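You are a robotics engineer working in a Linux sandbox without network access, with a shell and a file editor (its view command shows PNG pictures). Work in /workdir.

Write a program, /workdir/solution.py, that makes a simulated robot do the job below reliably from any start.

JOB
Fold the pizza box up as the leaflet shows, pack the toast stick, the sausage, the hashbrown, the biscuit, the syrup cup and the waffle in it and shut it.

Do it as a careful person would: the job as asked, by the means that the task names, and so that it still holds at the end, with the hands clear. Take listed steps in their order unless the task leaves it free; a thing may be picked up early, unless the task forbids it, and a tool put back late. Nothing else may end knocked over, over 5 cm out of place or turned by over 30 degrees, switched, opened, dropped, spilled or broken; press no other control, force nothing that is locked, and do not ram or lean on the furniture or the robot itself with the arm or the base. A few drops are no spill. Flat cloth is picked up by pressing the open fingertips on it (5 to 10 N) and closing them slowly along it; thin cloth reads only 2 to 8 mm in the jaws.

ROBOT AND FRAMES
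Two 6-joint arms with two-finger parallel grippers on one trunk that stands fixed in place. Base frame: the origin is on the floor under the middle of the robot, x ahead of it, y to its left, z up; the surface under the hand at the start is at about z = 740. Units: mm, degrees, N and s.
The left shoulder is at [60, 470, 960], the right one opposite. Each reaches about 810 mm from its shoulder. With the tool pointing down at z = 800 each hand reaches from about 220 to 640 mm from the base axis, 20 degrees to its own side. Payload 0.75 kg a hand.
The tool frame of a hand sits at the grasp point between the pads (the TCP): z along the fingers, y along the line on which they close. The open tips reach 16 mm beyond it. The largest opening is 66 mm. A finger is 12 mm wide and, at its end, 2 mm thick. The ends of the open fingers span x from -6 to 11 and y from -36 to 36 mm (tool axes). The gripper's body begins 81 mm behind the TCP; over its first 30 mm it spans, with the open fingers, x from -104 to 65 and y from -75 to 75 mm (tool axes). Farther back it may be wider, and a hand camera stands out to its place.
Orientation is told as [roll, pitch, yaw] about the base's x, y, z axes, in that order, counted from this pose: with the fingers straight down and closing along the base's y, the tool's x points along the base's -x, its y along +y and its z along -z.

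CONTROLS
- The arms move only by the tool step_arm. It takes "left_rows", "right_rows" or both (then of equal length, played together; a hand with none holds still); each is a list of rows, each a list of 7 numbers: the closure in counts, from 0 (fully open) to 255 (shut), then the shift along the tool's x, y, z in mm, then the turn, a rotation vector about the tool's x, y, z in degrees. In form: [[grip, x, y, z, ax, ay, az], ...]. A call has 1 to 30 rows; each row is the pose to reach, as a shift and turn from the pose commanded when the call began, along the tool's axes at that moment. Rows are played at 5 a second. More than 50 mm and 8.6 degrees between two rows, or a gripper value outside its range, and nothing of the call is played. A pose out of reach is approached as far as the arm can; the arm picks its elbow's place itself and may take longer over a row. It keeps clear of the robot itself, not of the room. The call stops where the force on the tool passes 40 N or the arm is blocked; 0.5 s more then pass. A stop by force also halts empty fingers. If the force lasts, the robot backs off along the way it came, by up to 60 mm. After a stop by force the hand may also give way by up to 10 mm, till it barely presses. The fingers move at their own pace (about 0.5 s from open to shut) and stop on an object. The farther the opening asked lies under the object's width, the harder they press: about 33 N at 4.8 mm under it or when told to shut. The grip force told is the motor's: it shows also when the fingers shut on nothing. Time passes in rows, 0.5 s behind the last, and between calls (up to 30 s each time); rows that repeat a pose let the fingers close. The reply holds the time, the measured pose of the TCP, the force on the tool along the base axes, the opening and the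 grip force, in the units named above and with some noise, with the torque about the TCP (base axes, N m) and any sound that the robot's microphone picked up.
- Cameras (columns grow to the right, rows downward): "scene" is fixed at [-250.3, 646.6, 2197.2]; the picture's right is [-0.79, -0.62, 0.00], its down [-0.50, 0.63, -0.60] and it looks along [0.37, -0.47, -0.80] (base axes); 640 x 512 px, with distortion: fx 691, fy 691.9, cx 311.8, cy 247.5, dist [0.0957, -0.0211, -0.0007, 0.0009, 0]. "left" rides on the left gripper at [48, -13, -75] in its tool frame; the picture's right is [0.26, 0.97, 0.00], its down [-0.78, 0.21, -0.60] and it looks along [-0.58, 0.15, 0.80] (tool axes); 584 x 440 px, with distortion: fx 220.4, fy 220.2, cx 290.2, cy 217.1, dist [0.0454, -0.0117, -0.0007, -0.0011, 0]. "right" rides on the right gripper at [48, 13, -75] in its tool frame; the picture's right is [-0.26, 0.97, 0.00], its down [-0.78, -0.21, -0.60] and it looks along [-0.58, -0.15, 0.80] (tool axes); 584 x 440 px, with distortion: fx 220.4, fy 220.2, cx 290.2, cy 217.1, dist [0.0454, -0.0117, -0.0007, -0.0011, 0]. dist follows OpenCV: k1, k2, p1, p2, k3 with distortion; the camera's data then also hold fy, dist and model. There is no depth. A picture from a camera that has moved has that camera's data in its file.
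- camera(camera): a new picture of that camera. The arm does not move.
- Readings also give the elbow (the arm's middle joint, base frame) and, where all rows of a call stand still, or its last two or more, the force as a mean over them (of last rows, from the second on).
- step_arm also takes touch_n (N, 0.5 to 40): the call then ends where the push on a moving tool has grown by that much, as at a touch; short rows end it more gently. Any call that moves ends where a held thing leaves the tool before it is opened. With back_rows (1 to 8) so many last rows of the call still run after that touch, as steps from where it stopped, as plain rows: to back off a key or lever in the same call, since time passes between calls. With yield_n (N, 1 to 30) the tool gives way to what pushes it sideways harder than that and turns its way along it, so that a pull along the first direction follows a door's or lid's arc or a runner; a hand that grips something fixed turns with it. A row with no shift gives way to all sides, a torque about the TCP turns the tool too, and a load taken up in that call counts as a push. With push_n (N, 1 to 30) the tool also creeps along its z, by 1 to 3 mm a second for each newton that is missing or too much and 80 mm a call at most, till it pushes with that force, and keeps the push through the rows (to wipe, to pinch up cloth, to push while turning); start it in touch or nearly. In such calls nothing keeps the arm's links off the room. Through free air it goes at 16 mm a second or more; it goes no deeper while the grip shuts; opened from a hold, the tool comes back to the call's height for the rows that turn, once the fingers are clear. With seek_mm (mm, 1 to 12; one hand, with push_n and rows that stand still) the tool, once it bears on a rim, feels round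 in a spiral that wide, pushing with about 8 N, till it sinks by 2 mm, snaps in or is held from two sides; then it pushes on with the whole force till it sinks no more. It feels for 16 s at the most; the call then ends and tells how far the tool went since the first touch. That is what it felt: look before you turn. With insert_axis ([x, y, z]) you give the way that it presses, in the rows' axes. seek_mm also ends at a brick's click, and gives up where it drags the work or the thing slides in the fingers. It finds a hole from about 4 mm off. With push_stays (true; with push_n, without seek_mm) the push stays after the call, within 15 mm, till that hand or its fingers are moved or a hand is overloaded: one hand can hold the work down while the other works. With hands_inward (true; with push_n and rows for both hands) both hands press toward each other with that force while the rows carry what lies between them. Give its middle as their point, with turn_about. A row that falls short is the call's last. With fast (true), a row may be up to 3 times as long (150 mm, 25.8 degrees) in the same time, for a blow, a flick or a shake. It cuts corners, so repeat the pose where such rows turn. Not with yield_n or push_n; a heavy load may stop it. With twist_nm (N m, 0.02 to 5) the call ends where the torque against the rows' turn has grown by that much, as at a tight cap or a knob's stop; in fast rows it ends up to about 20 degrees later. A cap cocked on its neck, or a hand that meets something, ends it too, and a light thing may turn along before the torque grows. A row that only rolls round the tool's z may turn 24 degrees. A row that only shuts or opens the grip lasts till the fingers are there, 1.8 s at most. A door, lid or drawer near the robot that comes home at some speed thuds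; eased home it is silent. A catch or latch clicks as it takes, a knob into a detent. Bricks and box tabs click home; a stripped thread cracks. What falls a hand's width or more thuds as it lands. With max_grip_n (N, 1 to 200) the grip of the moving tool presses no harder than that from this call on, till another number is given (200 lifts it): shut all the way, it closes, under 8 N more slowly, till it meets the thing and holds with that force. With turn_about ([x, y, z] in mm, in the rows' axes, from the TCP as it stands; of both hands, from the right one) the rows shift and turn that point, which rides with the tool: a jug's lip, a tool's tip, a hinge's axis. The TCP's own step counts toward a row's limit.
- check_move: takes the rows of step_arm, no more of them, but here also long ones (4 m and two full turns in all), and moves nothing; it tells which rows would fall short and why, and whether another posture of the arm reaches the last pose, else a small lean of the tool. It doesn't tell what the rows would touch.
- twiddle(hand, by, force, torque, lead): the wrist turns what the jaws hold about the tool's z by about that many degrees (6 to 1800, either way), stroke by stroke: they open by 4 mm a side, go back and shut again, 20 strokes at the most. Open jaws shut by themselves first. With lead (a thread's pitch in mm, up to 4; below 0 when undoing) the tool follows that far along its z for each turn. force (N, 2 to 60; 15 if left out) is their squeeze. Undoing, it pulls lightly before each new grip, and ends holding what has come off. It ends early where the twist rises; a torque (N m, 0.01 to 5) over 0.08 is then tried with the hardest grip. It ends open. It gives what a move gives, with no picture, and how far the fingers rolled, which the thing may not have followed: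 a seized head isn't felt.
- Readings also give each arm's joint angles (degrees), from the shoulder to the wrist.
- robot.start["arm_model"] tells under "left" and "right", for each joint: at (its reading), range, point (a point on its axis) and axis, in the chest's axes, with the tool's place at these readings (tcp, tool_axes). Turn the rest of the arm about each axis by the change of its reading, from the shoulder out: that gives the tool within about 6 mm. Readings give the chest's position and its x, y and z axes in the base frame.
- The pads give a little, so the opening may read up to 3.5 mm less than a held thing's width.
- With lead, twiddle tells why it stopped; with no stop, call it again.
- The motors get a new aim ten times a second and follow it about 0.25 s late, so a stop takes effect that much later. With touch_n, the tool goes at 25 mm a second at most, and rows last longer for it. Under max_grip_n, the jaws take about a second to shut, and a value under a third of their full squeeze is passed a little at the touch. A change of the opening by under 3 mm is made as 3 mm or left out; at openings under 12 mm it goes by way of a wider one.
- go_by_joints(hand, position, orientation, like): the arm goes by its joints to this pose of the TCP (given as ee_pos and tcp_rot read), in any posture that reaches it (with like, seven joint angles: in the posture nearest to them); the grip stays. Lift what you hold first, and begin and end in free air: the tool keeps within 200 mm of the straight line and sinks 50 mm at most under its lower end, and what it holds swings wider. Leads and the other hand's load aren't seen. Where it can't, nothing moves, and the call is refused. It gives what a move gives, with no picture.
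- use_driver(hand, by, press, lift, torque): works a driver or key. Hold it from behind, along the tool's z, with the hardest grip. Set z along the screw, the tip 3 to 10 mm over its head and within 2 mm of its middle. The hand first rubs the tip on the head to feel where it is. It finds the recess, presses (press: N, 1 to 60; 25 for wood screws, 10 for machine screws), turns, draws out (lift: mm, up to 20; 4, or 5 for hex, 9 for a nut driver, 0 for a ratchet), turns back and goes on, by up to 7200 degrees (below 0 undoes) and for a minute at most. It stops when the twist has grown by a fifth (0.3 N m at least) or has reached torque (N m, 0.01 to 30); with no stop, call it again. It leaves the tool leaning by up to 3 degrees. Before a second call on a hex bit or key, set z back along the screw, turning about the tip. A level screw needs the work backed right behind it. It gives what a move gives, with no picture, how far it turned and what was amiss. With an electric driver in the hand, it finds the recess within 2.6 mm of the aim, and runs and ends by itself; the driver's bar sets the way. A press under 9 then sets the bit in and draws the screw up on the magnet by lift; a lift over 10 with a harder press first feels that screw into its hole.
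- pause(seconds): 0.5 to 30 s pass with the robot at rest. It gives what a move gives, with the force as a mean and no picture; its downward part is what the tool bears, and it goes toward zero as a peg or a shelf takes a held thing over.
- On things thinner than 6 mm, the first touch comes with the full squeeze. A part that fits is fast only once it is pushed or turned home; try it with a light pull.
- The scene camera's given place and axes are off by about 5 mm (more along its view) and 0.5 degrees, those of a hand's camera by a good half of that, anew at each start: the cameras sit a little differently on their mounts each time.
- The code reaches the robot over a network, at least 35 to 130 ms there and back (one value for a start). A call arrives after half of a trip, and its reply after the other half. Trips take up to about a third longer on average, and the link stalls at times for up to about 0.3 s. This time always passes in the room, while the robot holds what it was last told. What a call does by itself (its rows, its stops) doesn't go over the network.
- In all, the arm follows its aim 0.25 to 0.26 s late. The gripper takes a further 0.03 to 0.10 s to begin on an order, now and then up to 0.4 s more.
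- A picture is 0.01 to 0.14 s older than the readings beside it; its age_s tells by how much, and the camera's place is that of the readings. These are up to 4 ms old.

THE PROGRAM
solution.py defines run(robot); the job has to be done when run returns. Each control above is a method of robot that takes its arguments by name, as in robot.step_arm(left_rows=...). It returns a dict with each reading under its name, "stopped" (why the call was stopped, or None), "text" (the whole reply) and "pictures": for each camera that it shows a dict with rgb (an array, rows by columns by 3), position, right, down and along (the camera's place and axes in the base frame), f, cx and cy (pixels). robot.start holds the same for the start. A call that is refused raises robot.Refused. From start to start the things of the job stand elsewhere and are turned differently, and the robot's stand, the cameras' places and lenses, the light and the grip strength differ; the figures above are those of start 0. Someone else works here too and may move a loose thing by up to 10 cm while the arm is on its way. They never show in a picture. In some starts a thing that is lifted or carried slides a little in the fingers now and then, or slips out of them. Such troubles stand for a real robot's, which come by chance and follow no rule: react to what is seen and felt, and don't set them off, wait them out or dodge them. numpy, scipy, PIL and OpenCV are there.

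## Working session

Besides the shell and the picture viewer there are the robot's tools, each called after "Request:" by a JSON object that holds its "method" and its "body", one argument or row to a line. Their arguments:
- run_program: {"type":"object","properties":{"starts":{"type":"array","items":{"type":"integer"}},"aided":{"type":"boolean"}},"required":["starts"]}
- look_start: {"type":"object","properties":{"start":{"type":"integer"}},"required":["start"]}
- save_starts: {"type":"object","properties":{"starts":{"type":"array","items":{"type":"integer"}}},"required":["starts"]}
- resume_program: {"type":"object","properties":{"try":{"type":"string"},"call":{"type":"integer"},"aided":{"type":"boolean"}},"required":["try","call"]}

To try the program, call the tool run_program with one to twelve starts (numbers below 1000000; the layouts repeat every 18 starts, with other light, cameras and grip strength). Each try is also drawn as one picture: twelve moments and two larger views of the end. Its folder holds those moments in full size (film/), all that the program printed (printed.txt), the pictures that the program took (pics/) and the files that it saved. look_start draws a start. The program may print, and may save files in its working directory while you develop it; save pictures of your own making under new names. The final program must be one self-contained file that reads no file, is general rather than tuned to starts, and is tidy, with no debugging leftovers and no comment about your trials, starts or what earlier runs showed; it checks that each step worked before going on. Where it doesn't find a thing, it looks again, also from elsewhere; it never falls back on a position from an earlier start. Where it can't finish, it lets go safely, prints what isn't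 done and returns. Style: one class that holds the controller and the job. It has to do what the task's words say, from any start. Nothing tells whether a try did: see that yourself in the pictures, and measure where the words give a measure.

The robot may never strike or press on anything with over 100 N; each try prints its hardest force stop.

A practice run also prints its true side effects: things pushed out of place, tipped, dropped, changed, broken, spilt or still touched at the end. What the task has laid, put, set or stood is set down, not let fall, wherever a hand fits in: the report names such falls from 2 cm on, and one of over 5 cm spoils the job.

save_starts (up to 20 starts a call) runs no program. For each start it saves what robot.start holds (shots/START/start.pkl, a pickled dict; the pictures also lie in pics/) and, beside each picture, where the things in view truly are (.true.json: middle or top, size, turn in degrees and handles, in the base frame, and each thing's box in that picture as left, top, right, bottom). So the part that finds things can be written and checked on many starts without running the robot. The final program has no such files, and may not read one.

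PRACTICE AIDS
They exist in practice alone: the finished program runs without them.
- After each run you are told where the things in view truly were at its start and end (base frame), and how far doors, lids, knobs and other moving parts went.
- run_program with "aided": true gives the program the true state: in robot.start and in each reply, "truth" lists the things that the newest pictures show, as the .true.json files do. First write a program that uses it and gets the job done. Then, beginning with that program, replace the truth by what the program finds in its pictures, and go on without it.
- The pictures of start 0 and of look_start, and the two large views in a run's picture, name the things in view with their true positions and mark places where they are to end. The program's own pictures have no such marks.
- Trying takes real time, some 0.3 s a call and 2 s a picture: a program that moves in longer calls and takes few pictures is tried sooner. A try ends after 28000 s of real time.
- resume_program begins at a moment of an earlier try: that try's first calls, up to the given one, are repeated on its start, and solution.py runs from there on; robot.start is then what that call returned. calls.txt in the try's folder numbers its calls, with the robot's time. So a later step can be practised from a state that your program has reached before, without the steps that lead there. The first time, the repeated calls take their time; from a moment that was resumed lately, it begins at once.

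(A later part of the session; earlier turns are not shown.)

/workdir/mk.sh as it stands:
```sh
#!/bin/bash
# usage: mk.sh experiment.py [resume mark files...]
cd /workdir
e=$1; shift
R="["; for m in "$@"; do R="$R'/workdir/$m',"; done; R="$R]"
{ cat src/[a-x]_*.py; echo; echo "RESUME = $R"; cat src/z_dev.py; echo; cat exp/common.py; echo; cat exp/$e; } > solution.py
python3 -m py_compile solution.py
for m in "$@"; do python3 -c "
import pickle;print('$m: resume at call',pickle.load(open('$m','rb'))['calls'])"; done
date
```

```bash
cd /workdir; cat src/e_walls.py src/x_job.py src/z_dev.py exp/common.py exp/e13.py; cat v/mock.py lg1.sh v/film.py
```

```text
    def together(self, *steps, speed=7.0):
        """Moves both hands in step; a step gives, for each hand, a waypoint."""
        tracks = {hand: [(self.aim[hand], self.width[hand], self.force[hand])] for hand in HANDS}
        for step in steps:
            parts = {hand: self.track(hand, [step[hand]], speed, tracks[hand][-1]) for hand in HANDS}
            count = max(map(len, parts.values()))
            for hand in HANDS:
                start = tracks[hand][-1]
                tracks[hand] += self.track(hand, [step[hand]], speed, start, count)
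        self.play({hand: track[1:] for hand, track in tracks.items()})

    def outside(self, y, z, lean, width, sense, slant=0.0, x=0.0):
        """The left hand's pose with its outer fingertip there, leaning out over the front wall and along it."""
        axes = turn(self.way(-lean, 0, 0)) @ turn(self.way(0, -slant, 0))
        across, along = axes @ self.way(0, 1, 0), axes @ -Z
        return (self.at(x, y, z) - across * width / 2,
                np.array([np.cross(across * sense, along), across * sense, along]).T, width)

    def holding_floor(self, ahead=0.0, height=0.0):
        """The right hand's pose with both fingertips on the back of the floor."""
        return self.at(0, ahead - 68, CARD + 1.5 + height), self.tool((0, 0.4, -1), (-1, 0, 0)), 56.0

    # ------------------------------------------------------------------ the job

    def get_ready(self):
        """Clears the view, finds the blank and maps the table; then learns how the right hand and its camera sit."""
        first = dict(self.reading["pictures"]["scene"], name="scene")
        for hand in HANDS:
            self.anchor(hand)
        self.play({hand: self.track(hand, [(PARKED[hand], DOWN)], 45) for hand in HANDS})
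        picture = self.shoot("scene")
        self.find_blank(picture)
        self.observe(picture)
        self.map_table([picture, first])
        pictures = []
        for (x, y, z), along, yaw in (((-20, -300, 130), (0, 0, -1), 10), ((-20, -200, 130), (0, -0.3, -1), 80),
                                      ((-50, -60, 130), (0.3, 0, -1), 0), ((0, -60, 130), (0, 0.3, -1), -70),
                                      ((-90, -120, 70), (0, 0, -1), 90)):
            tip = self.at(x, y, z)
            self.travel("right", tip + X * excess(BEAM + 110 - tip[0]), self.tool(along, turn(Z * yaw) @ Y), height=0)
            pictures.append(self.shoot("right"))
        self.sight_fingers(pictures)
        for picture in pictures:
            self.observe(picture)
        self.mark("cal")

    def fold_sides(self):
        self.fold_all(self.stand_up, self.crease_cost, [(side, along) for side in SIDES for along in (-60, 0, 65)])

    def fold_ears(self):
        self.fold_all(self.fold_ear, self.ear_cost, [
            (f"{side} {end} ear", (s, e)) for side, s in SIDES.items() for end, e in (("front", 1), ("back", -1))])

    def fold_wings(self):
        self.fold_all(self.stand_up, self.crease_cost,
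                      [(side + " wing", along) for side in SIDES for along in (-225, -265, -305)])
        self.fold_all(self.stand_up, self.crease_cost, [("flap", 0)])

import pickle, traceback, time
PEEK = True
np.set_printoptions(suppress=True, precision=1, linewidth=220)
NAMES = {"pizza box front wall": "front", "pizza box wall top": "top", "pizza box inner wall": "inner",
         "pizza box back wall": "back", "pizza box lid": "lid", "pizza box lid flap": "flap"}
for a_, b_ in (("left", "far"), ("right", "near")):
    NAMES.update({f"pizza box {a_} side": b_, f"pizza box {a_} front ear": b_ + " front ear",
                  f"pizza box {a_} back ear": b_ + " back ear", f"pizza box {a_} lid wing": b_ + " wing"})
SHORT = {n: "".join(w[0] for w in n.split()).upper() if " " in n else n for n in CREASES}


def overlay(job, picture, path):
    im = picture["rgb"].copy()
    k = 2
    im = cv2.resize(im, None, fx=k, fy=k, interpolation=cv2.INTER_CUBIC)
    eye, axes = job.camera_pose(picture)
    pts = job.edge_points(job.state, EDGE_PLACE + Z * 1.5)
    ah = (pts - eye) @ axes
    ok = (np.hypot(ah[:, 0], ah[:, 1]) < 1.9 * ah[:, 2]) & ~job.hidden(eye, pts, job.state)
    for u in job.project(picture, pts)[ok]:
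        if np.abs(u).max() < 2000:
            cv2.circle(im, tuple(np.round((u + .5) * k - .5).astype(int)), 1, (255, 0, 0), -1)
    cv2.imwrite(path, im[..., ::-1])


class Dev(PizzaBoxJob):
    def __init__(self, robot, resume=None):
        super().__init__(robot)
        self.calls, self.truth, self.shots = 0, {}, 0
        if resume:
            marks = [pickle.load(open(path, "rb")) for path in resume]
            self.__dict__.update(min(marks, key=lambda m: abs(m["reading"]["time_s"] - robot.start.get("time_s", 0))
                                     + np.abs(vec(*m["reading"]["right_ee_pos"]) - robot.start.get("right_ee_pos", 0)).sum()))
            self.reading = robot.start if "left_ee_pos" in robot.start else self.reading
        self.robot = robot
        self.take_truth(robot.start)
        self.logfile = open("log.txt", "w", buffering=1)

    def take_truth(self, reply):
        for t in reply.get("truth", []):
            self.truth[t["name"]] = dict(t, call=self.calls)

    def log(self, *a):
        print(f"[{self.calls} {self.reading['time_s']:.0f}s]", *a, file=self.logfile)

    def call(self, control, **arguments):
        reply = super().call(control, **arguments)
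        self.calls += 1
        self.take_truth(reply)
        if control == "step_arm":
            self.datafile = getattr(self, "datafile", None) or open("data.pkl", "wb")
            pickle.dump(({k: v for k, v in reply.items() if k.startswith(("left", "right", "time"))}, arguments, dict(self.command),
                         dict(self.aim), dict(self.force), dict(self.trend), self.state[:12].copy()), self.datafile); self.datafile.flush()
        extra = [l for l in reply["text"].split("\n") if not l.startswith(("left", "right", "chest", "time", "taken", "stops so far"))]
        if extra:
            self.log("NOTE", extra)
        return reply

    def shoot(self, name):
        picture = super().shoot(name)
        self.shots += 1
        self.last_picture = picture
        pickle.dump((picture, self.state.copy(), self.covariance.copy(), self.camera_shift, dict(self.truth), self.calls),
                    open(f"shot{self.calls:04d}.pkl", "wb"))
        return picture

    def mark(self, name):
        d = {k: v for k, v in self.__dict__.items() if k not in ("robot", "logfile", "datafile", "send", "hook", "last_picture")}
        pickle.dump(d, open(f"mark_{name}.pkl", "wb"))
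        self.log("MARK", name, "call", self.calls)

    def hook(self, *a):
        pass

    def angles(self):
        return {NAMES[n]: t["now"] for n, t in self.truth.items() if n in NAMES and t["call"] == self.calls}

    def true_box(self):
        t = self.truth["pizza box"]
        return vec(*t["centre"][:2], wrap(t["yaw"] - 180))

    def tell(self, label, hand="right"):
        p, r = self.pose(hand)
        t = self.truth.get("pizza box")
        self.log(label, "tip", self.local(p), "err", self.local(p) - self.local(forward(hand, self.aim[hand])[0]),
                 "w", self.reading[hand + "_width"], "gf", self.reading[hand + "_gripper_force"],
                 "F", vec(*self.reading[hand + "_contact_force"]) @ turn(Z * self.state[BOX][2]),
                 "box", t and (*map(int, t["centre"]), int(wrap(t["yaw"] - 180)), t["tilt"]),
                 " ".join(f"{SHORT[n]}={a:.0f}" for n, a in self.angles().items() if abs(a) > 0.7))

    def peek(self, label, camera="right"):
        if PEEK and not self.angles():
            self.snap(camera, label.replace(" ", "_"))
        self.tell(label)

    def sync(self, camera="scene"):
        """dev: take box pose and folds from the truth"""
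        if camera: self.shoot(camera)
        a = self.angles()
        for n, v in a.items():
            self.state[FOLD[n]] = v
        s = self.state.copy(); s[BOX] = self.true_box()
        self.state[BOX] = s[BOX] + vec(0, -3, -0.6)
        self.log("sync", self.state[BOX], {SHORT[n]: round(v) for n, v in a.items() if abs(v) > 1})

    def seen(self, picture, fit):
        keep, self.state = self.state, fit.state
        overlay(self, picture, f"ov_{self.calls:04d}_look.png")
        sd = np.sqrt(np.diag(fit.covariance))
        self.log("look", picture["name"], f"{fit.right}/{fit.wrong}", "d", self.state[BOX] - self.true_box() if self.truth else self.state[BOX],
                 " ".join(f"{SHORT[n]}={self.state[FOLD[n]]:.0f}~{sd[FOLD[n]]:.0f}/{self.angles().get(n, np.nan):.0f}" for n in CREASES
                          if sd[FOLD[n]] > 5 or np.sqrt(self.covariance[FOLD[n], FOLD[n]]) > 5 or abs(self.angles().get(n, self.state[FOLD[n]]) - self.state[FOLD[n]]) > 3))
        self.state = keep

    def snap(self, camera, name=None):
        picture = self.shoot(camera)
        keep = self.state.copy()
        for n, a in self.angles().items():
            self.state[FOLD[n]] = a
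        overlay(self, picture, f"ov_{self.calls:04d}_{name or camera}.png")
        self.state = keep
        return picture


def run(robot):
    job = Dev(robot, RESUME)
    try:
        experiment(job)
    except Exception:
        job.log(traceback.format_exc())
        print(traceback.format_exc()[-120:])
    job.mark("end")


def slow(j, every=1):
    """dev: log every few rows"""
    def send(batch, send=j.send):
        n = send(batch[:every])
        h = next(iter(batch[0]))
        p, r = j.pose(h); w = j.reading[h + "_width"]; t = j.truth["pizza box"]
        j.log("   row", j.local(p - r[:, 1] * w / 2), j.local(p + r[:, 1] * w / 2), "w", w, "cmd %.1f" % batch[n - 1][h][2], "gf", j.reading[h + "_gripper_force"],
              "F", vec(*j.reading[h + "_contact_force"]) @ turn(Z * j.state[BOX][2]), t["centre"], t["tilt"],
              " ".join(f"{SHORT[n]}={a:.0f}" for n, a in j.angles().items() if abs(a) > 0.7))
        return n
    j.send = send
def survey_left(j):
    d = unit((j.at(0, 100, 0) - SHOULDER["left"]) * [1, 1, 0])
    far = np.linalg.norm((j.at(0, 100, 0) - SHOULDER["left"])[:2])
    pics = []
    for back, side, lean, yaw, h in ((150, 0, 10, 0, 170), (110, 40, 30, 60, 150), (110, -60, 30, -60, 150), (50, 0, 38, -95, 130), (50, 0, 38, 95, 130)):
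        r = min(far - back, 560 + 3.3 * lean)
        tip = (SHOULDER["left"] + d * r + np.cross(Z, d) * side) * [1, 1, 0] + Z * (TABLE + h)
        tool = turn(np.cross(d, Z) * lean) @ turn(Z * (np.degrees(np.arctan2(d[1], d[0])) + yaw)) @ DOWN
        j.travel("left", tip, tool, height=0)
        pics.append(j.shoot("left"))
    j.sight_fingers(pics)
    for p in pics:
        j.log("obs", j.observe(p).sum(), j.state[JOINTS["left"]], j.state[BOX], j.true_box(), j.state[WOBBLE])
    overlay(j, pics[1], "ov_cal1.png"); overlay(j, pics[4], "ov_cal4.png")
    j.log(j.camera_shift)
def experiment(j):
    j.get_ready()
    j.fold_sides()
    j.fold_ears()
    j.fold_wings()
"""Dry run of solution.py: ideal arms, no pictures. usage: mock.py mark.pkl [seed]"""
import sys,os,types,pickle,random
os.makedirs('/tmp/mock',exist_ok=True)
mark=os.path.abspath(sys.argv[1]); os.chdir('/tmp/mock')
random.seed(int(sys.argv[2]) if len(sys.argv)>2 else 0)
exec(open('/workdir/solution.py').read())
class Mock(Dev):
    def call(self, control, **a):
        r=dict(self.reading,stopped=None,text=''); self.calls+=1
        for h in HANDS:
            if control=='step_arm' and h+'_rows' in a:
                rows=a[h+'_rows']; assert 1<=len(rows)<=30
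                r['time_s']+=0.2*len(rows)+0.5
                q=self.aim[h]-self.state[JOINTS[h]]; tip,tool=forward(h,q)
                r[h+'_ee_pos']=list(tip-tool@TIP); r[h+'_tcp_rot']=list(to_rpy(tool)); r[h+'_joint angles']=list(np.insert(q,2,0))
                r[h+'_contact_force']=list(-self.force[h])
                w=OPEN*(1-rows[-1][0]/255)
                r[h+'_width']=min(OPEN,max(w+(9 if 28<w<58 and random.random()<0.9 else 0),2.5))
        if control=='pause': r['time_s']+=a['seconds']
        self.reading=r; return r
    def look(self,camera='right'): self.covariance=np.diag(np.minimum(np.diag(self.covariance),1))
    def peek(self,*a): pass
    def tell(self,*a): pass
    def snap(self,*a): pass
    def get_ready(self): pass
    def survey_left(self): pass
m=pickle.load(open(mark,'rb'))
j=Mock(types.SimpleNamespace(start=m['reading']),[mark])
try: experiment(j)
except Exception: print(traceback.format_exc()[-900:])
print('calls',j.calls,'time',round(j.reading['time_s']))
#!/bin/bash
# one log: $1 run dir, $2 pattern, $3 width, $4 from call, $5 to call
grep -v -e '^ ' /workdir/runs/$1/log.txt | awk -F'[[ ]' -v a=${4:-0} -v b=${5:-9999} '$2>=a && $2<=b' | grep -E "${2:-.}" | sed -E 's/ +/ /g; s/\[ /[/g; s/ \]/]/g; s/ ?tip \[[^]]*\]//; s/ err \[[^]]*\]//; s/, 74[12],/,/; s/, 0\)/)/; s/the commanded pose.*//; s/^\[([0-9]+) [0-9]+s\]/\1/; s/\x27//g; s/, /,/g; s/ box / /' | cut -c1-${3:-150}
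import sys,glob,cv2,numpy as np
# usage: film.py run-prefix  -> v/a.png from overlays or film frames; args: files substrings
d=sorted(glob.glob('/workdir/runs/'+(sys.argv[1] if sys.argv[1]!='.' else '')+'*'))[-1]
fs=[]
for k in sys.argv[2:]:
    fs+=sorted(glob.glob(f'{d}/*{k}*.png')+glob.glob(f'{d}/film/*{k}*.png')+glob.glob(f'{d}/pics/*{k}*.png'))
print(fs)
ims=[cv2.resize(cv2.imread(f),(720,545)) for f in fs]
while len(ims)%2 and len(ims)>1: ims.append(ims[0]*0)
cv2.imwrite('/workdir/v/a.png',np.vstack([np.hstack(ims[k:k+2]) for k in range(0,len(ims),2)]))
```

```bash
cd /workdir; ./mk.sh e13.py; for k in 2 8 12; do python3 v/mock.py runs/044_start$k/mark_cal.pkl; done; tail -20 /tmp/mock/log.txt | cut -c1-150; cat runs/034_start8/solution.py | sed -n '/^def experiment/,$p'
```

```text
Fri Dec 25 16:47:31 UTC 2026
calls 204 time 500
calls 201 time 487
calls 216 time 528
[118 278s] place [ 24.  60. -18.] 16 0 now 46 room 30
[123 293s] place [0. 0. 0.] 0 0 now 0 room 30
[124 297s] crease far wing -225 -1 0 0
[143 330s] crease far wing -225 -1 0 62
[150 358s] crease far wing -225 -1 0 91
[150 358s] MARK far_wing call 150
[150 358s] place [ 12. -24. -36.] 60 44 now 388 room 25
[155 371s] place [0. 0. 0.] 44 44 now 44 room 25
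[156 375s] crease near wing -225 1 10 0
[175 410s] crease near wing -225 1 10 62
[182 438s] crease near wing -225 1 10 91
[182 438s] MARK near_wing call 182
[182 438s] place [   0. -144.  -48.] 40 20 now 870 room 25
[187 451s] place [0. 0. 0.] 20 20 now 20 room 25
[189 457s] crease flap 0 1 0 0
[203 484s] RETRY fold_easiest the panel's edge slips off the fingertip
[207 494s] place [0. 0. 0.] 28 28 now 28 room 25
[209 500s] crease flap 0 1 0 62
[216 528s] crease flap 0 1 0 98
[216 528s] MARK flap call 216
def experiment(j):
    def arc(r, a):
        return 101.5 + r * np.cos(np.radians(a)), 1.5 + r * np.sin(np.radians(a))
    sense = 1
    j.travel("right", *j.holding_floor(0, 12))
    j.settle("right")
    j.press("right", j.holding_floor(), 18)
    held = j.pose("right")[0] - j.at(0, 0, 0)
    def go(label, *waypoints, speed=4, tries=1):
        for k in range(tries):
            j.state[BOX][:2] = (j.pose("right")[0] - held)[:2]
            j.move("left", *[j.outside(*w[:4], sense, w[4]) for w in waypoints[-1 if k else 0:]], speed=speed)
            j.tell(label, "left")
            if j.strive("left") < 2: break
    j.travel("left", *j.outside(190, 45, 33, OPEN, sense))
    j.settle("left")
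    j.move("left", j.outside(166, 7, 33, OPEN, sense), speed=12)
    j.settle("left")
    j.press("left", j.outside(163, 1.2, 33, OPEN, sense), 6)
    j.bear("left", [j.outside(153, 1.2, 33, OPEN, sense)], -Z * 4, speed=3)
    j.tell("touch", "left")
    for r, a in ((51, 3), (50.5, 8), (49, 16), (47, 30), (46, 45), (46, 60), (46, 72), (46, 82)):
        go("up", (*arc(r, a), 33 + 9 * (a / 90) ** 2, OPEN, 20 * a / 88))
    go("top", (102, 47, 42, OPEN, 20), tries=3)
    j.snap("right", "up_r")
    j.mark("up")
    j.squeeze = 20.0
    go("in", (102, 47, 42, 46, 20))
    go("over", (103, 36, 35, 45, 20))
    go("over", (103, 26, 28, 42, 20))
    go("over", (103, 25, 22, 34, 22), tries=2)
    j.snap("right", "over_r")
    j.mark("over")
```

Request:
{"method": "run_program", "body": {
  "starts": [2,8,12],
  "aided": true
}}

```text
start 2: the program ran to its end; ended at 205 s after 97 calls; force stops 1, the hardest at 40 N; side effects: go box is still touched; picture: runs/046_start2/film.png
truly, at the start (base frame, mm): pizza box middle [432.0, -237.0, 741.0], turned 166.0 degrees; toast stick middle [558.0, 60.0, 762.0], turned 71.0 degrees; pizza box inside top [432.0, -238.0, 743.0], turned 166.0 degrees; sausage middle [499.0, 72.0, 762.0], turned 66.0 degrees; hashbrown middle [412.0, 68.0, 760.0], turned 157.0 degrees; biscuit middle [444.0, 152.0, 764.0], turned 69.0 degrees; syrup cup middle [323.0, 102.0, 763.0], turned 69.0 degrees; waffle middle [362.0, 183.0, 760.0], turned 72.0 degrees; pizza box right front ear middle [343.0, -83.0, 741.0], turned to -0.0 degrees (shut 90.0, open 0.0); pizza box right side middle [313.0, -207.0, 741.0], turned to 0.0 degrees (shut 90.0, open 0.0); pizza box front wall middle [463.0, -112.0, 741.0], turned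 to -0.0 degrees (shut 90.0, open 0.0); pizza box wall top middle [470.0, -83.0, 741.0], turned to -0.0 degrees (shut 90.0, open 0.0); pizza box inner wall middle [477.0, -54.0, 741.0], turned to 0.0 degrees (shut 90.0, open 0.0); serving board middle [451.0, 101.0, 746.0], turned 69.0 degrees; pizza box right back ear middle [282.0, -331.0, 741.0], turned to 0.0 degrees (shut 90.0, open 0.0); pizza box left front ear middle [582.0, -142.0, 741.0], turned to -0.0 degrees (shut 90.0, open 0.0)
truly, at the end (base frame, mm): pizza box middle [456.0, -248.0, 741.0], turned 126.0 degrees; toast stick middle [559.0, 62.0, 762.0], turned 71.0 degrees; pizza box inside top [454.0, -249.0, 743.0], turned 126.0 degrees; sausage middle [500.0, 73.0, 762.0], turned 66.0 degrees; hashbrown middle [412.0, 68.0, 760.0], turned 157.0 degrees; biscuit middle [444.0, 153.0, 764.0], turned 69.0 degrees; syrup cup middle [323.0, 102.0, 763.0], turned 69.0 degrees; waffle middle [363.0, 183.0, 760.0], turned 72.0 degrees; pizza box left side middle [527.0, -348.0, 742.0], turned to 0.1 degrees (shut 90.0, open 0.0); pizza box left front ear middle [631.0, -274.0, 742.0], turned to 0.3 degrees (shut 90.0, open 0.0); pizza box left back ear middle [424.0, -422.0, 742.0], turned to 0.4 degrees (shut 90.0, open 0.0); pizza box front wall middle [560.0, -173.0, 742.0], turned to 0.2 degrees (shut 90.0, open 0.0); pizza box back wall middle [351.0, -323.0, 742.0], turned to 0.0 degrees (shut 90.0, open 0.0); pizza box wall top middle [584.0, -156.0, 742.0], turned to -0.0 degrees (shut 90.0, open 0.0); pizza box right side middle [397.0, -166.0, 768.0], turned to 79.4 degrees (shut 90.0, open 0.0); pizza box inner wall middle [608.0, -139.0, 742.0], turned to -0.0 degrees (shut 90.0, open 0.0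)
truly, parts that move: pizza box right front ear turns from 90 (shut) to 0 (open) degrees: -0 at the start, -0.1 to -0 on the way, -0.1 at the end; pizza box right side turns from 90 (shut) to 0 (open) degrees: 0 at the start, 0 to 134.1 on the way, 79.4 at the end; pizza box front wall turns from 90 (shut) to 0 (open) degrees: -0 at the start, -0 to 0.3 on the way, 0.2 at the end; pizza box wall top turns from 90 (shut) to 0 (open) degrees: -0 at the start, -0 to -0 on the way, -0 at the end; pizza box inner wall turns from 90 (shut) to 0 (open) degrees: 0 at the start, 0 to 0 on the way, -0 at the end; pizza box right back ear turns from 90 (shut) to 0 (open) degrees: 0 at the start, -0.1 to 0 on the way, -0.1 at the end; pizza box left front ear turns from 90 (shut) to 0 (open) degrees: -0 at the start, -0 to 0.3 on the way, 0.3 at the end; pizza box lid flap turns from 90 (shut) to 0 (open) degrees: 0 at the start, 0 to 0 on the way, 0 at the end
on the tool passed its limit at 40 N (the readings are from after the stop); the commanded pose is now the measured one

start 8: the program ran to its end; ended at 177 s after 87 calls; force stops 0; side effects: none; picture: runs/046_start8/film.png
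truly, at the start (base frame, mm): pizza box middle [347.0, -325.0, 741.0], turned -166.0 degrees; toast stick middle [320.0, -27.0, 762.0], turned -24.0 degrees; pizza box inside top [347.0, -327.0, 743.0], turned -166.0 degrees; sausage middle [338.0, 32.0, 762.0], turned -29.0 degrees; hashbrown middle [342.0, 119.0, 760.0], turned 62.0 degrees; biscuit middle [423.0, 79.0, 764.0], turned -26.0 degrees; syrup cup middle [384.0, 204.0, 763.0], turned -26.0 degrees; waffle middle [461.0, 157.0, 760.0], turned -23.0 degrees; serving board middle [371.0, 76.0, 746.0], turned -26.0 degrees; pizza box wall top middle [309.0, -172.0, 741.0], turned to -0.0 degrees (shut 90.0, open 0.0); pizza box front wall middle [316.0, -201.0, 741.0], turned to -0.0 degrees (shut 90.0, open 0.0); pizza box inner wall middle [302.0, -143.0, 741.0], turned to 0.0 degrees (shut 90.0, open 0.0); pizza box right front ear middle [197.0, -231.0, 741.0], turned to -0.0 degrees (shut 90.0, open 0.0); pizza box left front ear middle [436.0, -172.0, 741.0], turned to -0.0 degrees (shut 90.0, open 0.0); pizza box right side middle [227.0, -355.0, 741.0], turned to 0.0 degrees (shut 90.0, open 0.0); pizza box left side middle [466.0, -296.0, 741.0], turned to 0.0 degrees (shut 90.0, open 0.0)
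truly, at the end (base frame, mm): pizza box middle [233.0, -345.0, 741.0], turned -162.0 degrees; toast stick middle [320.0, -27.0, 762.0], turned -24.0 degrees; pizza box inside top [234.0, -347.0, 743.0], turned -162.0 degrees; sausage middle [338.0, 32.0, 762.0], turned -29.0 degrees; hashbrown middle [342.0, 119.0, 760.0], turned 62.0 degrees; biscuit middle [423.0, 79.0, 764.0], turned -26.0 degrees; syrup cup middle [384.0, 204.0, 763.0], turned -26.0 degrees; waffle middle [461.0, 157.0, 760.0], turned -23.0 degrees; pizza box left side middle [343.0, -309.0, 760.0], turned to 45.2 degrees (shut 90.0, open 0.0); pizza box left back ear middle [383.0, -430.0, 760.0], turned to -0.1 degrees (shut 90.0, open 0.0); pizza box left front ear middle [303.0, -188.0, 760.0], turned to -0.1 degrees (shut 90.0, open 0.0); pizza box back wall middle [273.0, -467.0, 741.0], turned to -0.0 degrees (shut 90.0, open 0.0); pizza box front wall middle [193.0, -223.0, 742.0], turned to 0.1 degrees (shut 90.0, open 0.0); pizza box wall top middle [184.0, -195.0, 742.0], turned to 0.4 degrees (shut 90.0, open 0.0); pizza box left lid wing middle [420.0, -552.0, 742.0], turned to 0.1 degrees (shut 90.0, open 0.0); pizza box inner wall middle [174.0, -167.0, 742.0], turned to 0.5 degrees (shut 90.0, open 0.0)
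truly, parts that move: pizza box wall top turns from 90 (shut) to 0 (open) degrees: -0 at the start, -0 to 0.4 on the way, 0.4 at the end; pizza box front wall turns from 90 (shut) to 0 (open) degrees: -0 at the start, -0 to 0.4 on the way, 0.1 at the end; pizza box inner wall turns from 90 (shut) to 0 (open) degrees: 0 at the start, 0 to 0.5 on the way, 0.5 at the end; pizza box right front ear turns from 90 (shut) to 0 (open) degrees: -0 at the start, -0 to -0 on the way, 0 at the end; pizza box left front ear turns from 90 (shut) to 0 (open) degrees: -0 at the start, -0.1 to -0 on the way, -0.1 at the end; pizza box right side turns from 90 (shut) to 0 (open) degrees: 0 at the start, 0 to 0.4 on the way, 0.4 at the end; pizza box left side turns from 90 (shut) to 0 (open) degrees: 0 at the start, 0 to 108.8 on the way, 45.2 at the end; pizza box right lid wing turns from 90 (shut) to 0 (open) degrees: 0 at the start, 0 to 0.2 on the way, 0.2 at the end

    raise Failed("the side wall isn't between the fingers")
<run_path>.Failed: the side wall isn't between the fingers

start 12: the program ran to its end; ended at 208 s after 108 calls; force stops 2, the hardest at 40 N; side effects: none; picture: runs/046_start12/film.png
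truly, at the start (base frame, mm): pizza box middle [543.0, -251.0, 741.0], turned -175.0 degrees; toast stick middle [453.0, 91.0, 762.0], turned -35.0 degrees; pizza box inside top [543.0, -253.0, 743.0], turned -175.0 degrees; sausage middle [481.0, 145.0, 762.0], turned -40.0 degrees; hashbrown middle [501.0, 230.0, 760.0], turned 51.0 degrees; biscuit middle [573.0, 176.0, 764.0], turned -37.0 degrees; syrup cup middle [558.0, 306.0, 763.0], turned -37.0 degrees; waffle middle [625.0, 246.0, 760.0], turned -34.0 degrees; pizza box right front ear middle [410.0, -134.0, 741.0], turned to -0.0 degrees (shut 90.0, open 0.0); serving board middle [522.0, 183.0, 746.0], turned -37.0 degrees; pizza box inner wall middle [528.0, -64.0, 741.0], turned to -0.0 degrees (shut 90.0, open 0.0); pizza box wall top middle [531.0, -94.0, 741.0], turned to -0.0 degrees (shut 90.0, open 0.0); pizza box front wall middle [533.0, -123.0, 741.0], turned to -0.0 degrees (shut 90.0, open 0.0); pizza box right side middle [420.0, -261.0, 741.0], turned to 0.0 degrees (shut 90.0, open 0.0); pizza box left front ear middle [656.0, -114.0, 741.0], turned to -0.0 degrees (shut 90.0, open 0.0); pizza box right back ear middle [431.0, -388.0, 741.0], turned to 0.0 degrees (shut 90.0, open 0.0)
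truly, at the end (base frame, mm): pizza box middle [339.0, -170.0, 742.0], turned -173.0 degrees; toast stick middle [453.0, 91.0, 762.0], turned -35.0 degrees; pizza box inside top [339.0, -172.0, 743.0], turned -173.0 degrees; sausage middle [481.0, 145.0, 762.0], turned -40.0 degrees; hashbrown middle [501.0, 230.0, 760.0], turned 51.0 degrees; biscuit middle [573.0, 176.0, 764.0], turned -37.0 degrees; syrup cup middle [558.0, 306.0, 763.0], turned -37.0 degrees; waffle middle [625.0, 246.0, 760.0], turned -34.0 degrees; pizza box left side middle [458.0, -156.0, 755.0], turned to 30.2 degrees (shut 90.0, open 0.0); pizza box left back ear middle [472.0, -283.0, 755.0], turned to 0.1 degrees (shut 90.0, open 0.0); pizza box back wall middle [354.0, -298.0, 742.0], turned to -0.0 degrees (shut 90.0, open 0.0); pizza box left front ear middle [443.0, -29.0, 755.0], turned to 0.1 degrees (shut 90.0, open 0.0); pizza box left lid wing middle [481.0, -410.0, 742.0], turned to 0.2 degrees (shut 90.0, open 0.0); pizza box front wall middle [324.0, -43.0, 742.0], turned to 0.1 degrees (shut 90.0, open 0.0); pizza box lid middle [368.0, -420.0, 741.0], turned to 0.0 degrees (shut 90.0, open 0.0); pizza box right side middle [217.0, -185.0, 742.0], turned to 0.2 degrees (shut 90.0, open 0.0)
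truly, parts that move: pizza box right front ear turns from 90 (shut) to 0 (open) degrees: -0 at the start, -0 to -0 on the way, -0 at the end; pizza box inner wall turns from 90 (shut) to 0 (open) degrees: -0 at the start, -0 to -0 on the way, 0 at the end; pizza box wall top turns from 90 (shut) to 0 (open) degrees: -0 at the start, -0 to -0 on the way, -0 at the end; pizza box front wall turns from 90 (shut) to 0 (open) degrees: -0 at the start, -0 to 0.3 on the way, 0.1 at the end; pizza box right side turns from 90 (shut) to 0 (open) degrees: 0 at the start, 0 to 0.2 on the way, 0.2 at the end; pizza box left front ear turns from 90 (shut) to 0 (open) degrees: -0 at the start, -0 to 0.3 on the way, 0.1 at the end; pizza box right back ear turns from 90 (shut) to 0 (open) degrees: 0 at the start, 0 to 0.1 on the way, 0.1 at the end; pizza box lid turns from 90 (shut) to 0 (open) degrees: 0 at the start, -0.1 to 0 on the way, 0 at the end
   raise Failed("the panel's edge slips off the fingertip")
<run_path>.Failed: the panel's edge slips off the fingertip
```

```bash
cd /workdir; for k in 8 12 2; do echo == $k; ./lg1.sh 046_start$k . 130 15; done
```

```text
== 8
15 look right 77/0 d [-4.7 4.7 0.1] 
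15 look right 192/0 d [-2.5 -1. -0.] 
15 look right 130/0 d [-2.1 -2.3 -0.] 
15 look right 156/0 d [-2.2 -1.8 -0.1] 
15 look right 190/1 d [-2.5 -1.6 -0.1] 
15 MARK cal call 15
15 place [0. 0. 0.] 49 49 now 49 room 19
17 look right 76/0 d [-1.7 -1.2 -0.2] 
17 crease far 65 -1 -10 0
20 table 0.78 card 2.29 w 65.9 gf 0.1 F [-0.6 -0.3 14.6] (347,-325,14) 
21 pinch 63.2 inset 9.7 w 61.8 gf 8.9 F [1.7 0.9 16.7] (347,-325,14) 
23 rolled 21 60.2 inset 11.0 w 50.0 gf 0.0 F [-2.4 -0.5 16.6] (346,-326,14) 
23 RETRY fold_easiest the panels edge slips off the fingertip
27 look right 166/0 d [-3.1 0.5 0.1] far=-0~1/1
27 place [0. 0. 0.] 53 53 now 53 room 18
29 look right 84/0 d [-1.9 0.5 0.] 
29 crease far 0 -1 -10 0
33 table 0.23 card 2.77 w 65.5 gf 0.2 F [4.1 -0.7 15.7] (344,-327,14) 
34 pinch 62.2 inset 8.8 w 61.0 gf 8.6 F [-1.5 0.4 17.3] (344,-327,14) 
36 rolled 21 59.6 inset 7.9 w 55.9 gf 7.9 F [3.5 0.3 13.5] (342,-328,14) far=25
38 pinch 62.2 inset 7.8 w 56.2 gf 5.0 F [-1. -0.6 16.8] (340,-328,14) far=8
39 rolled 46 50.1 inset 8.0 w 48.8 gf 8.8 F [6.5 -0.2 18.2] (338,-329,14) far=57
43 pin again 16.0 15.7 w 65.5 gf 0.1 F [1.6 -0.6 14.1] (336,-330,14) far=22
44 pinch 62.5 inset 14.7 w 59.2 gf 5.1 F [0.9 0.2 20.2] (336,-329,14) far=22
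45 rolled 46 47.0 inset 13.9 w 45.1 gf 5.1 F [4.5 0.5 15.5] (334,-330,14) far=69
46 pinch 44.1 inset 14.1 w 45.5 gf 5.2 F [4.7 0.6 19.1] (334,-330,14) far=70
53 pin again 16.0 15.6 w 64.4 gf 0.0 F [3.1 -0.1 13.] (333,-331,14) far=35
54 pinch 62.4 inset 14.6 w 54.0 gf 6.0 F [-2.2 0.7 21.9] (333,-331,14) far=35
55 pinch 53.0 inset 14.5 w 45.1 gf 0.5 F [0.5 -0.8 17.6] (333,-331,14) far=35
56 NOTE [stopped in row 13 (right hand): the held thing left the tool; 
57 rolled 46 30.3 inset 17.4 w 20.0 gf 0.6 F [2.5 0.9 11.5] (334,-331,14) far=109
57 RETRY fold_easiest the panels edge slips off the fingertip
61 look right 22/148 d [60.5 10.3 -12.1] far=106~1/58
63 look right 41/47 d [23.2 6.9 -5.9] far=88~1/58
65 look scene 263/0 d [-1.3 -0.4 -0.3] far=59~1/nan
65 place [132. 12. -48.] 42 17 now 129 room 19
67 RETRY fold_easiest the side wall isnt between the fingers
71 look right 144/0 d [0.9 1.1 -0.2] far=58~1/51
71 place [144. 12. -42.] 43 23 now 208 room 18
73 RETRY fold_easiest the side wall isnt between the fingers
77 look right 137/5 d [2.7 1.4 -0.6] far=58~1/45
77 place [156. 24. -48.] 39 17 now 226 room 18
79 RETRY fold_easiest the side wall isnt between the fingers
83 look right 137/4 d [3.3 1.2 -0.6] far=58~1/45
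83 place [156. 24. -48.] 40 17 now 224 room 17
85 RETRY fold_easiest the side wall isnt between the fingers
87 Traceback (most recent call last):
87 MARK end call 87
== 12
15 look right 85/0 d [1.4 5.3 -0.9] 
15 look right 180/0 d [-4.9 1.8 -0.7] 
15 look right 134/0 d [-4.6 1.4 -0.7] 
15 look right 171/0 d [-4.9 2. -0.7] 
15 look right 176/1 d [-5.2 2.5 -0.7] 
15 MARK cal call 15
15 place [-192. 48. 0.] 54 34 now 120 room 45
25 look right 169/0 d [-6.7 2.9 -0.5] 
25 place [0. 0. 0.] 37 37 now 37 room 49
27 look right 71/0 d [-8. 1.4 -0.4] 
27 crease far 65 -1 0 0
31 table -0.82 card 2.89 w 65.7 gf 0.0 F [0.5 0. 12.9] (351,-201,8) 
32 pinch 61.7 inset 8.1 w 62.3 gf 8.4 F [4.3 -0.8 17.9] (351,-201,8) 
34 rolled 21 61.6 inset 9.6 w 52.1 gf 0.0 F [-0.4 -0.5 15.6] (350,-202,7) 
34 RETRY fold_easiest the panels edge slips off the fingertip
38 look right 170/0 d [-7.7 3.1 -0.4] far=-1~1/0
38 place [0. 0. 0.] 41 41 now 41 room 53
40 look right 88/0 d [-8.3 2.7 -0.5] 
40 crease far 0 -1 0 -1
43 table -0.35 card 3.00 w 64.8 gf 0.0 F [-0.3 -1.2 11.6] (348,-203,8) 
44 pinch 62.3 inset 5.5 w 58.9 gf 8.4 F [5.1 0.2 15.2] (348,-203,8) 
46 rolled 21 57.1 inset 8.9 w 46.2 gf 0.1 F [-0.9 -1.8 18.] (343,-204,7) far=4
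46 RETRY fold_easiest the panels edge slips off the fingertip
50 look right 164/0 d [-7.4 3.2 -0.6] far=2~1/4
50 place [12. 0. 0.] 56 43 now 63 room 51
57 look right 171/0 d [-7.6 3.4 0.] 
57 place [0. 0. 0.] 43 43 now 43 room 51
59 look right 65/0 d [-8.8 2. 0.1] 
59 crease far 65 -1 0 2
62 table -0.44 card 2.89 w 65.1 gf 0.0 F [-0.7 -1.1 12.2] (351,-203,7) far=4
63 pinch 62.0 inset 8.3 w 62.3 gf 9.0 F [3.1 -0.5 14.9] (351,-203,7) far=2
65 rolled 21 61.6 inset 9.3 w 60.5 gf 9.1 F [1.5 -0.1 17.3] (350,-203,7) far=29
67 pinch 62.0 inset 8.5 w 61.4 gf 7.1 F [4.1 2.3 16.3] (350,-203,7) far=10
68 rolled 46 57.4 inset 7.8 w 50.2 gf 5.1 F [6.2 -0.4 14.3] (344,-205,7) far=59
68 RETRY fold_easiest the panels edge slips off the fingertip
72 look right 157/0 d [-8.4 2.1 0.2] far=28~1/30
72 place [24. 36. 0.] 56 42 now 69 room 19
76 NOTE [stopped in row 3 (right hand): the force on the tool passed its limit at 40 N (the readings are from after the stop); 
77 RETRY fold_easiest the arm stopped short: stopped in row 3 (right hand): the force on the tool passed its limit at 40 N (the re
81 look right 164/0 d [-8.5 1.7 0.2] 
81 place [24. 36. 0.] 56 42 now 66 room 18
85 NOTE [stopped in row 3 (right hand): the force on the tool passed its limit at 40 N (the readings are from after the stop); 
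86 RETRY fold_easiest the arm stopped short: stopped in row 3 (right hand): the force on the tool passed its limit at 40 N (the re
90 look right 162/0 d [-8.2 2.5 0.3] 
90 place [12. 36. 0.] 56 42 now 62 room 22
96 look right 165/0 d [-8. 1.6 -0.2] 
96 place [0. 0. 0.] 42 42 now 42 room 19
98 look right 104/0 d [-8.3 1.4 -0.3] 
98 crease far -60 -1 0 28
102 table -0.02 card 2.72 w 65.7 gf 0.1 F [1.4 0.2 16.2] (359,-166,7) far=29
103 pinch 63.1 inset 9.7 w 54.6 gf 6.5 F [-2. -1.6 19.7] (359,-166,7) far=29
104 pinch 53.6 inset 10.6 w 53.3 gf 9.1 F [4.5 1.2 16.3] (358,-167,7) far=32
106 rolled 21 50.5 inset 9.0 w 43.1 gf 3.8 F [1.5 -0.6 17.9] (355,-167,7) far=61
106 RETRY fold_easiest the panels edge slips off the fingertip
108 Traceback (most recent call last):
108 MARK end call 108
== 2
15 look right 81/0 d [1.3 5.3 0.2] 
15 look right 153/0 d [-1.3 5.3 0.] 
15 look right 93/0 d [-3.4 3.9 0.2] 
15 look right 127/0 d [-3.4 3.7 0.4] 
15 look right 158/1 d [-3.9 3.7 0.4] 
15 MARK cal call 15
15 place [0. 0. 0.] 24 24 now 24 room 20
17 look right 85/0 d [-4.4 4.1 0.4] 
17 crease near 65 1 -10 0
21 table 0.87 card 2.43 w 65.9 gf 0.0 F [-1. -0.4 15.7] (432,-237,-14) 
22 pinch 62.6 inset 8.3 w 60.7 gf 9.3 F [-2.3 2.1 17.8] (432,-236,-14) 
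24 rolled 21 59.1 inset 8.2 w 58.8 gf 8.3 F [-4.7 -1.7 16.8] (432,-236,-14) near=26
26 pinch 62.6 inset 8.7 w 59.2 gf 5.7 F [-1. -1.2 21.7] (432,-237,-14) near=8
27 rolled 46 53.5 inset 10.0 w 54.0 gf 5.4 F [-3.4 -0.2 18.1] (433,-237,-14) near=60
32 pin again 16.0 15.6 w 65.1 gf 0.1 F [0. 1.2 13.2] (433,-237,-14) near=28
33 pinch 62.4 inset 14.5 w 55.9 gf 8.1 F [-1. 2.3 13.8] (432,-237,-14) near=28
34 rolled 46 42.9 inset 15.8 w 33.7 gf 2.3 F [-0.2 2.4 12.9] (432,-237,-14) near=103
34 RETRY fold_easiest the panels edge slips off the fingertip
38 look right 165/0 d [-5.5 5.5 0.3] near=44~4/50
38 place [0. 0. 0.] 31 31 now 31 room 30
40 look right 102/0 d [-4.1 5.6 0.1] 
40 crease near 0 1 0 50
46 swept 156 inset 25.0 19.3 w 12.9 gf 5.5 F [-3.6 -1.8 19.9] (470,-260,-18) near=133
51 look right 107/0 d [-3.3 6.2 -0.1] near=79~1/80
51 crease near 0 1 0 79
51 MARK near call 51
51 place [-12. 12. -36.] 30 14 now 37 room 19
57 look right 109/0 d [-4.1 3.4 0.6] 
57 place [0. 0. 0.] 15 15 now 15 room 18
59 look right 93/0 d [-3.5 4.1 0.5] 
59 crease far 0 -1 0 0
64 table 0.09 card 2.84 w 64.8 gf 0.7 F [1.1 2.3 14.9] (459,-247,-54) near=80
65 pinch 62.4 inset 8.9 w 62.5 gf 8.5 F [2. 0.3 14.7] (459,-248,-54) near=80
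67 rolled 21 61.8 inset 8.7 w 50.7 gf 0.1 F [1.4 1.7 19.8] (459,-248,-54) near=80
67 RETRY fold_easiest the panels edge slips off the fingertip
71 look right 111/0 d [-3.4 4.4 0.4] far=-1~1/0
71 place [0. 0. 0.] 19 19 now 19 room 18
73 look right 104/0 d [-2.9 4.9 0.3] 
73 crease far -60 -1 0 -1
79 table 0.00 card 2.66 w 65.9 gf 0.0 F [-0.1 1.4 12.4] (458,-248,-54) near=80
80 pinch 64.1 inset 10.4 w 64.0 gf 9.0 F [2.1 -0. 17.7] (458,-248,-54) near=80
82 rolled 21 62.9 inset 10.6 w 52.2 gf 0.1 F [1.9 0.5 16.5] (458,-248,-54) near=80
82 RETRY fold_easiest the panels edge slips off the fingertip
86 look right 109/0 d [-4.1 3.2 0.1] far=-2~1/0
86 place [0. 0. 0.] 23 22 now 23 room 19
88 look right 93/0 d [-3.4 3.8 0.1] 
88 crease far 0 -1 0 -1
92 table -0.07 card 2.79 w 65.1 gf 0.1 F [0.9 -0.1 14.] (456,-247,-54) near=79
93 pinch 63.0 inset 9.6 w 63.3 gf 9.0 F [4.1 2. 16.3] (456,-248,-54) near=79
95 rolled 21 62.5 inset 9.6 w 51.4 gf 0.0 F [1.3 -0.6 16.2] (456,-248,-54) near=79
95 RETRY fold_easiest the panels edge slips off the fingertip
96 NOTE [stopped in row 1 (right hand): the force on the tool passed its limit at 40 N (the readings are from after the stop); 
97 Traceback (most recent call last):
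97 MARK end call 97
```

```bash
cd /workdir; cat exp/e14.py; grep -v "^ " runs/045_start2/log.txt | cut -c1-160 | head -40; sed -n 58,68p runs/046_start2/calls.txt | cut -c1-200
```

```text
def experiment(j):
    name, length = "far", 53.2
    crease = j.crease(name, 0)
    j.travel("right", *j.astride(crease, 18, 58, 0, OPEN))
    j.look()
    crease = j.crease(name, 0)._replace(tilt=0)
    def note(label):
        if not j.angles(): j.shoot("right")
        a = j.angles().get(name, np.nan)
        p, w = j.fingertips("right", crease.sense)
        r = j.pose("right")[1]
        j.log(label, "a %.1f edge_z %.2f work_z %.2f pin_z %.2f" % (a, 53.2 * np.sin(np.radians(a)), w[2] - z0, p[2] - z0), "inset %.1f" % j.inset(crease), "side %.1f" % ((p - crease.origin) @ np.cross(Z, crease.out)),
              "tilt %.1f" % np.degrees(r[2, 0]), "w", j.opening(), "gf", j.reading["right_gripper_force"], "F", vec(*j.reading["right_contact_force"]) @ turn(Z * j.state[BOX][2]))
    for G, dl, push in ((9, 0, 15), (9, -0.8, 15), (5, 0, 15), (14, 0, 22), (7, -0.4, 22)):
        inset = 9
        j.squeeze = 200.0
        j.move("right", j.astride(crease, inset, 12, -5, OPEN), speed=15)
        j.settle("right")
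        level = j.pin(crease, inset) + dl
        z0 = j.fingertips("right", crease.sense)[0][2] - 3
        inset = j.inset(crease)
        j.squeeze = float(G)
        j.log("VARIANT", G, dl, push, "level %.1f" % level)
        j.pinned(crease, inset, [(level, 66)], push)
        note("level")
        j.pinned(crease, inset, [(level, length + inset)] * 2, push, pull=2, tighter=10, speed=60)
        note("pinch")
        held = j.opening()
        for leans in ((level + 0.6, level + 1.6, level + 3), (3, 5), (7, 8.5)):
            j.pinned(crease, inset, [(l, held) for l in leans], push, pull=2, tighter=10, speed=60)
            note("lean %.1f" % leans[-1])
        j.call("pause", seconds=3)
        note("wait")
        j.pinned(crease, inset, [(5, OPEN), (0, OPEN)], 12)
        crease = j.follow(crease, inset)
[93 210s] look right 101/177 [ 473.5 -269.7  -51.2] [ 477. -274.  -51.] {'near': (81, 81, 0)}
[99 219s] table 0.21 card 2.56 tip [119.9  -0.9   2.7] err [-0.6 -0.9 -0.3] w 65.9 gf 0.0 F [ 0.6  1.9 15.5] box (477, -274, 741, -51, 0) near=81
[99 219s] VARIANT 9 0 15 level -2.2
[100 220s] level a 0.1 edge_z 0.09 work_z 0.37 pin_z 3.09 inset 9.6 side -0.7 tilt 0.2 w 65.9 gf 0.1 F [-0.3 -1.6 15.8]
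[101 222s] pinch a 0.2 edge_z 0.19 work_z 0.56 pin_z 3.08 inset 9.2 side -0.7 tilt 0.0 w 64.0 gf 9.1 F [ 5.   3.  14.1]
[102 223s] lean 0.8 a 3.7 edge_z 3.43 work_z 3.90 pin_z 3.20 inset 9.2 side -0.8 tilt -0.2 w 63.6 gf 8.8 F [ 2.1  0.5 14.1]
[103 225s] lean 5.0 a 8.8 edge_z 8.14 work_z 8.38 pin_z 3.19 inset 9.3 side -1.0 tilt -0.0 w 63.6 gf 8.2 F [ 1.7  0.4 13.1]
[104 226s] lean 8.5 a 12.9 edge_z 11.88 work_z 12.28 pin_z 3.31 inset 9.2 side -1.1 tilt 0.0 w 63.3 gf 7.2 F [ 2.8  0.  16. ]
[105 230s] wait a 12.9 edge_z 11.88 work_z 12.27 pin_z 3.31 inset 9.3 side -1.0 tilt 0.0 w 63.3 gf 7.1 F [ 1.6 -1.  16.3]
[109 235s] table 0.18 card 2.68 tip [119.5  -1.9   2.8] err [-1.  -0.8 -0.2] w 65.9 gf 0.1 F [-1.5 -2.7 12.3] box (477, -275, 741, -52, 0) near=81
[109 235s] VARIANT 9 -0.8 15 level -3.1
[110 237s] level a 0.0 edge_z 0.00 work_z 0.07 pin_z 3.47 inset 9.7 side -0.7 tilt 0.3 w 65.9 gf 0.1 F [-1.1 -2.2 16.5]
[111 238s] pinch a 0.1 edge_z 0.09 work_z 0.38 pin_z 3.13 inset 1.4 side -1.4 tilt -0.1 w 55.5 gf 6.3 F [ 5.8  3.8 11.9]
[112 240s] lean -0.1 a 2.9 edge_z 2.69 work_z 2.86 pin_z 2.92 inset 3.8 side -2.4 tilt -0.2 w 54.8 gf 8.1 F [ 4.3  0.7 14.5]
[113 241s] lean 5.0 a 8.3 edge_z 7.68 work_z 7.84 pin_z 3.12 inset 4.0 side -2.4 tilt -0.1 w 54.4 gf 8.0 F [ 2.3 -1.1 14.8]
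[114 243s] lean 8.5 a 11.6 edge_z 10.70 work_z 11.17 pin_z 3.43 inset 4.8 side -2.8 tilt 0.0 w 54.0 gf 7.3 F [ 3.6 -0.7 13.1]
[115 246s] wait a 11.6 edge_z 10.70 work_z 11.17 pin_z 3.43 inset 4.8 side -2.8 tilt 0.0 w 54.0 gf 7.1 F [ 3.3  0.6 12.7]
[121 255s] table 0.08 card 2.61 tip [119.9  -4.3   2.7] err [-0.6 -0.3 -0.3] w 65.9 gf 0.1 F [-1.2 -3.3 13.6] box (472, -269, 741, -52, 0) near=81
[121 255s] VARIANT 5 0 15 level -2.2
[122 256s] level a 0.1 edge_z 0.09 work_z 0.25 pin_z 2.95 inset 9.6 side -0.3 tilt 0.0 w 65.9 gf 0.0 F [-0.3 -1.  15.9]
[123 257s] pinch a 0.1 edge_z 0.09 work_z 0.64 pin_z 2.96 inset 8.6 side 0.1 tilt -0.1 w 54.4 gf 7.6 F [ 1.4 -1.4 16.8]
[124 259s] lean 0.8 a 3.7 edge_z 3.43 work_z 3.85 pin_z 3.19 inset 7.1 side 0.2 tilt -0.1 w 51.8 gf 5.2 F [ 2.5  0.3 12.5]
[125 260s] lean 5.0 a 7.8 edge_z 7.22 work_z 7.86 pin_z 3.44 inset 7.6 side -0.0 tilt -0.2 w 51.8 gf 5.6 F [ 1.2 -0.3 12.8]
[126 262s] lean 8.5 a 10.6 edge_z 9.79 work_z 10.70 pin_z 3.23 inset 7.6 side -0.2 tilt -0.3 w 51.4 gf 4.9 F [ 2.2 -0.1 15.3]
[127 266s] wait a 10.5 edge_z 9.69 work_z 10.70 pin_z 3.23 inset 7.6 side -0.1 tilt -0.3 w 51.4 gf 5.1 F [ 2.8 -1.6 15.4]
[132 272s] table 0.05 card 2.77 tip [120.3  -4.9   2.7] err [-0.2 -0.9 -0.3] w 65.5 gf 0.3 F [-0.8 -1.4 11.3] box (470, -267, 741, -52, 0) near=80
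[132 272s] VARIANT 14 0 22 level -2.4
[133 274s] level a 0.1 edge_z 0.09 work_z -0.06 pin_z 2.62 inset 8.5 side -0.4 tilt 0.5 w 65.1 gf 0.1 F [-1.1 -1.5 23.2]
[134 275s] pinch a 0.1 edge_z 0.09 work_z 0.10 pin_z 2.49 inset 6.0 side -0.5 tilt 0.2 w 51.8 gf 0.1 F [ 2.1 -1.6 21.7]
[135 277s] lean 0.6 a 3.2 edge_z 2.97 work_z 3.10 pin_z 2.72 inset 5.8 side -0.6 tilt -0.2 w 50.7 gf 12.4 F [ 2.4  1.  17.5]
[136 278s] lean 5.0 a 7.6 edge_z 7.04 work_z 7.29 pin_z 2.97 inset 6.2 side -0.6 tilt -0.2 w 50.7 gf 12.2 F [ 4.   0.9 19.9]
[137 280s] lean 8.5 a 10.8 edge_z 9.97 work_z 10.16 pin_z 2.94 inset 5.9 side -0.9 tilt -0.2 w 50.3 gf 12.1 F [ 5.6  2.5 22.2]
[138 283s] wait a 10.8 edge_z 9.97 work_z 10.16 pin_z 2.94 inset 6.1 side -1.0 tilt -0.1 w 50.3 gf 12.0 F [ 4.1  1.8 22.7]
[142 289s] table 0.05 card 2.55 tip [120.4  -4.3   2.6] err [-0.1 -1.4 -0.4] w 65.5 gf 0.0 F [-0.4 -2.  12.3] box (468, -266, 741, -53, 0) near=80 FBE=1
[142 289s] VARIANT 7 -0.4 22 level -2.6
[143 290s] level a 0.1 edge_z 0.09 work_z 0.30 pin_z 3.10 inset 8.9 side -0.7 tilt 0.2 w 65.5 gf 0.1 F [-2.  -2.5 20.7]
[144 292s] pinch a 0.0 edge_z 0.00 work_z 0.39 pin_z 3.02 inset 5.9 side -0.9 tilt 0.1 w 59.2 gf 5.3 F [ 3.  -0.5 21. ]
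[145 294s] lean 0.4 a 0.1 edge_z 0.09 work_z 3.11 pin_z 3.00 inset 5.9 side -0.6 tilt 0.3 w 50.7 gf 0.2 F [ 1.3 -1.6 21. ]
[146 295s] lean 5.0 a 0.1 edge_z 0.09 work_z 6.89 pin_z 3.05 inset 5.5 side -0.6 tilt 0.1 w 50.3 gf 0.1 F [ 2.9  1.7 24.3]
[147 296s] lean 8.5 a 0.1 edge_z 0.09 work_z 10.25 pin_z 3.29 inset 6.0 side -0.8 tilt -0.1 w 50.3 gf 0.0 F [ 1.4 -0.1 18.3]
58 132.2 s step_arm
59 132.3 s camera
60 134.4 s step_arm
61 135.7 s step_arm
62 136.9 s step_arm
63 139.0 s step_arm
64 140.4 s step_arm
65 141.8 s step_arm
66 145.7 s step_arm
67 147.0 s step_arm
68 148.2 s step_arm
```

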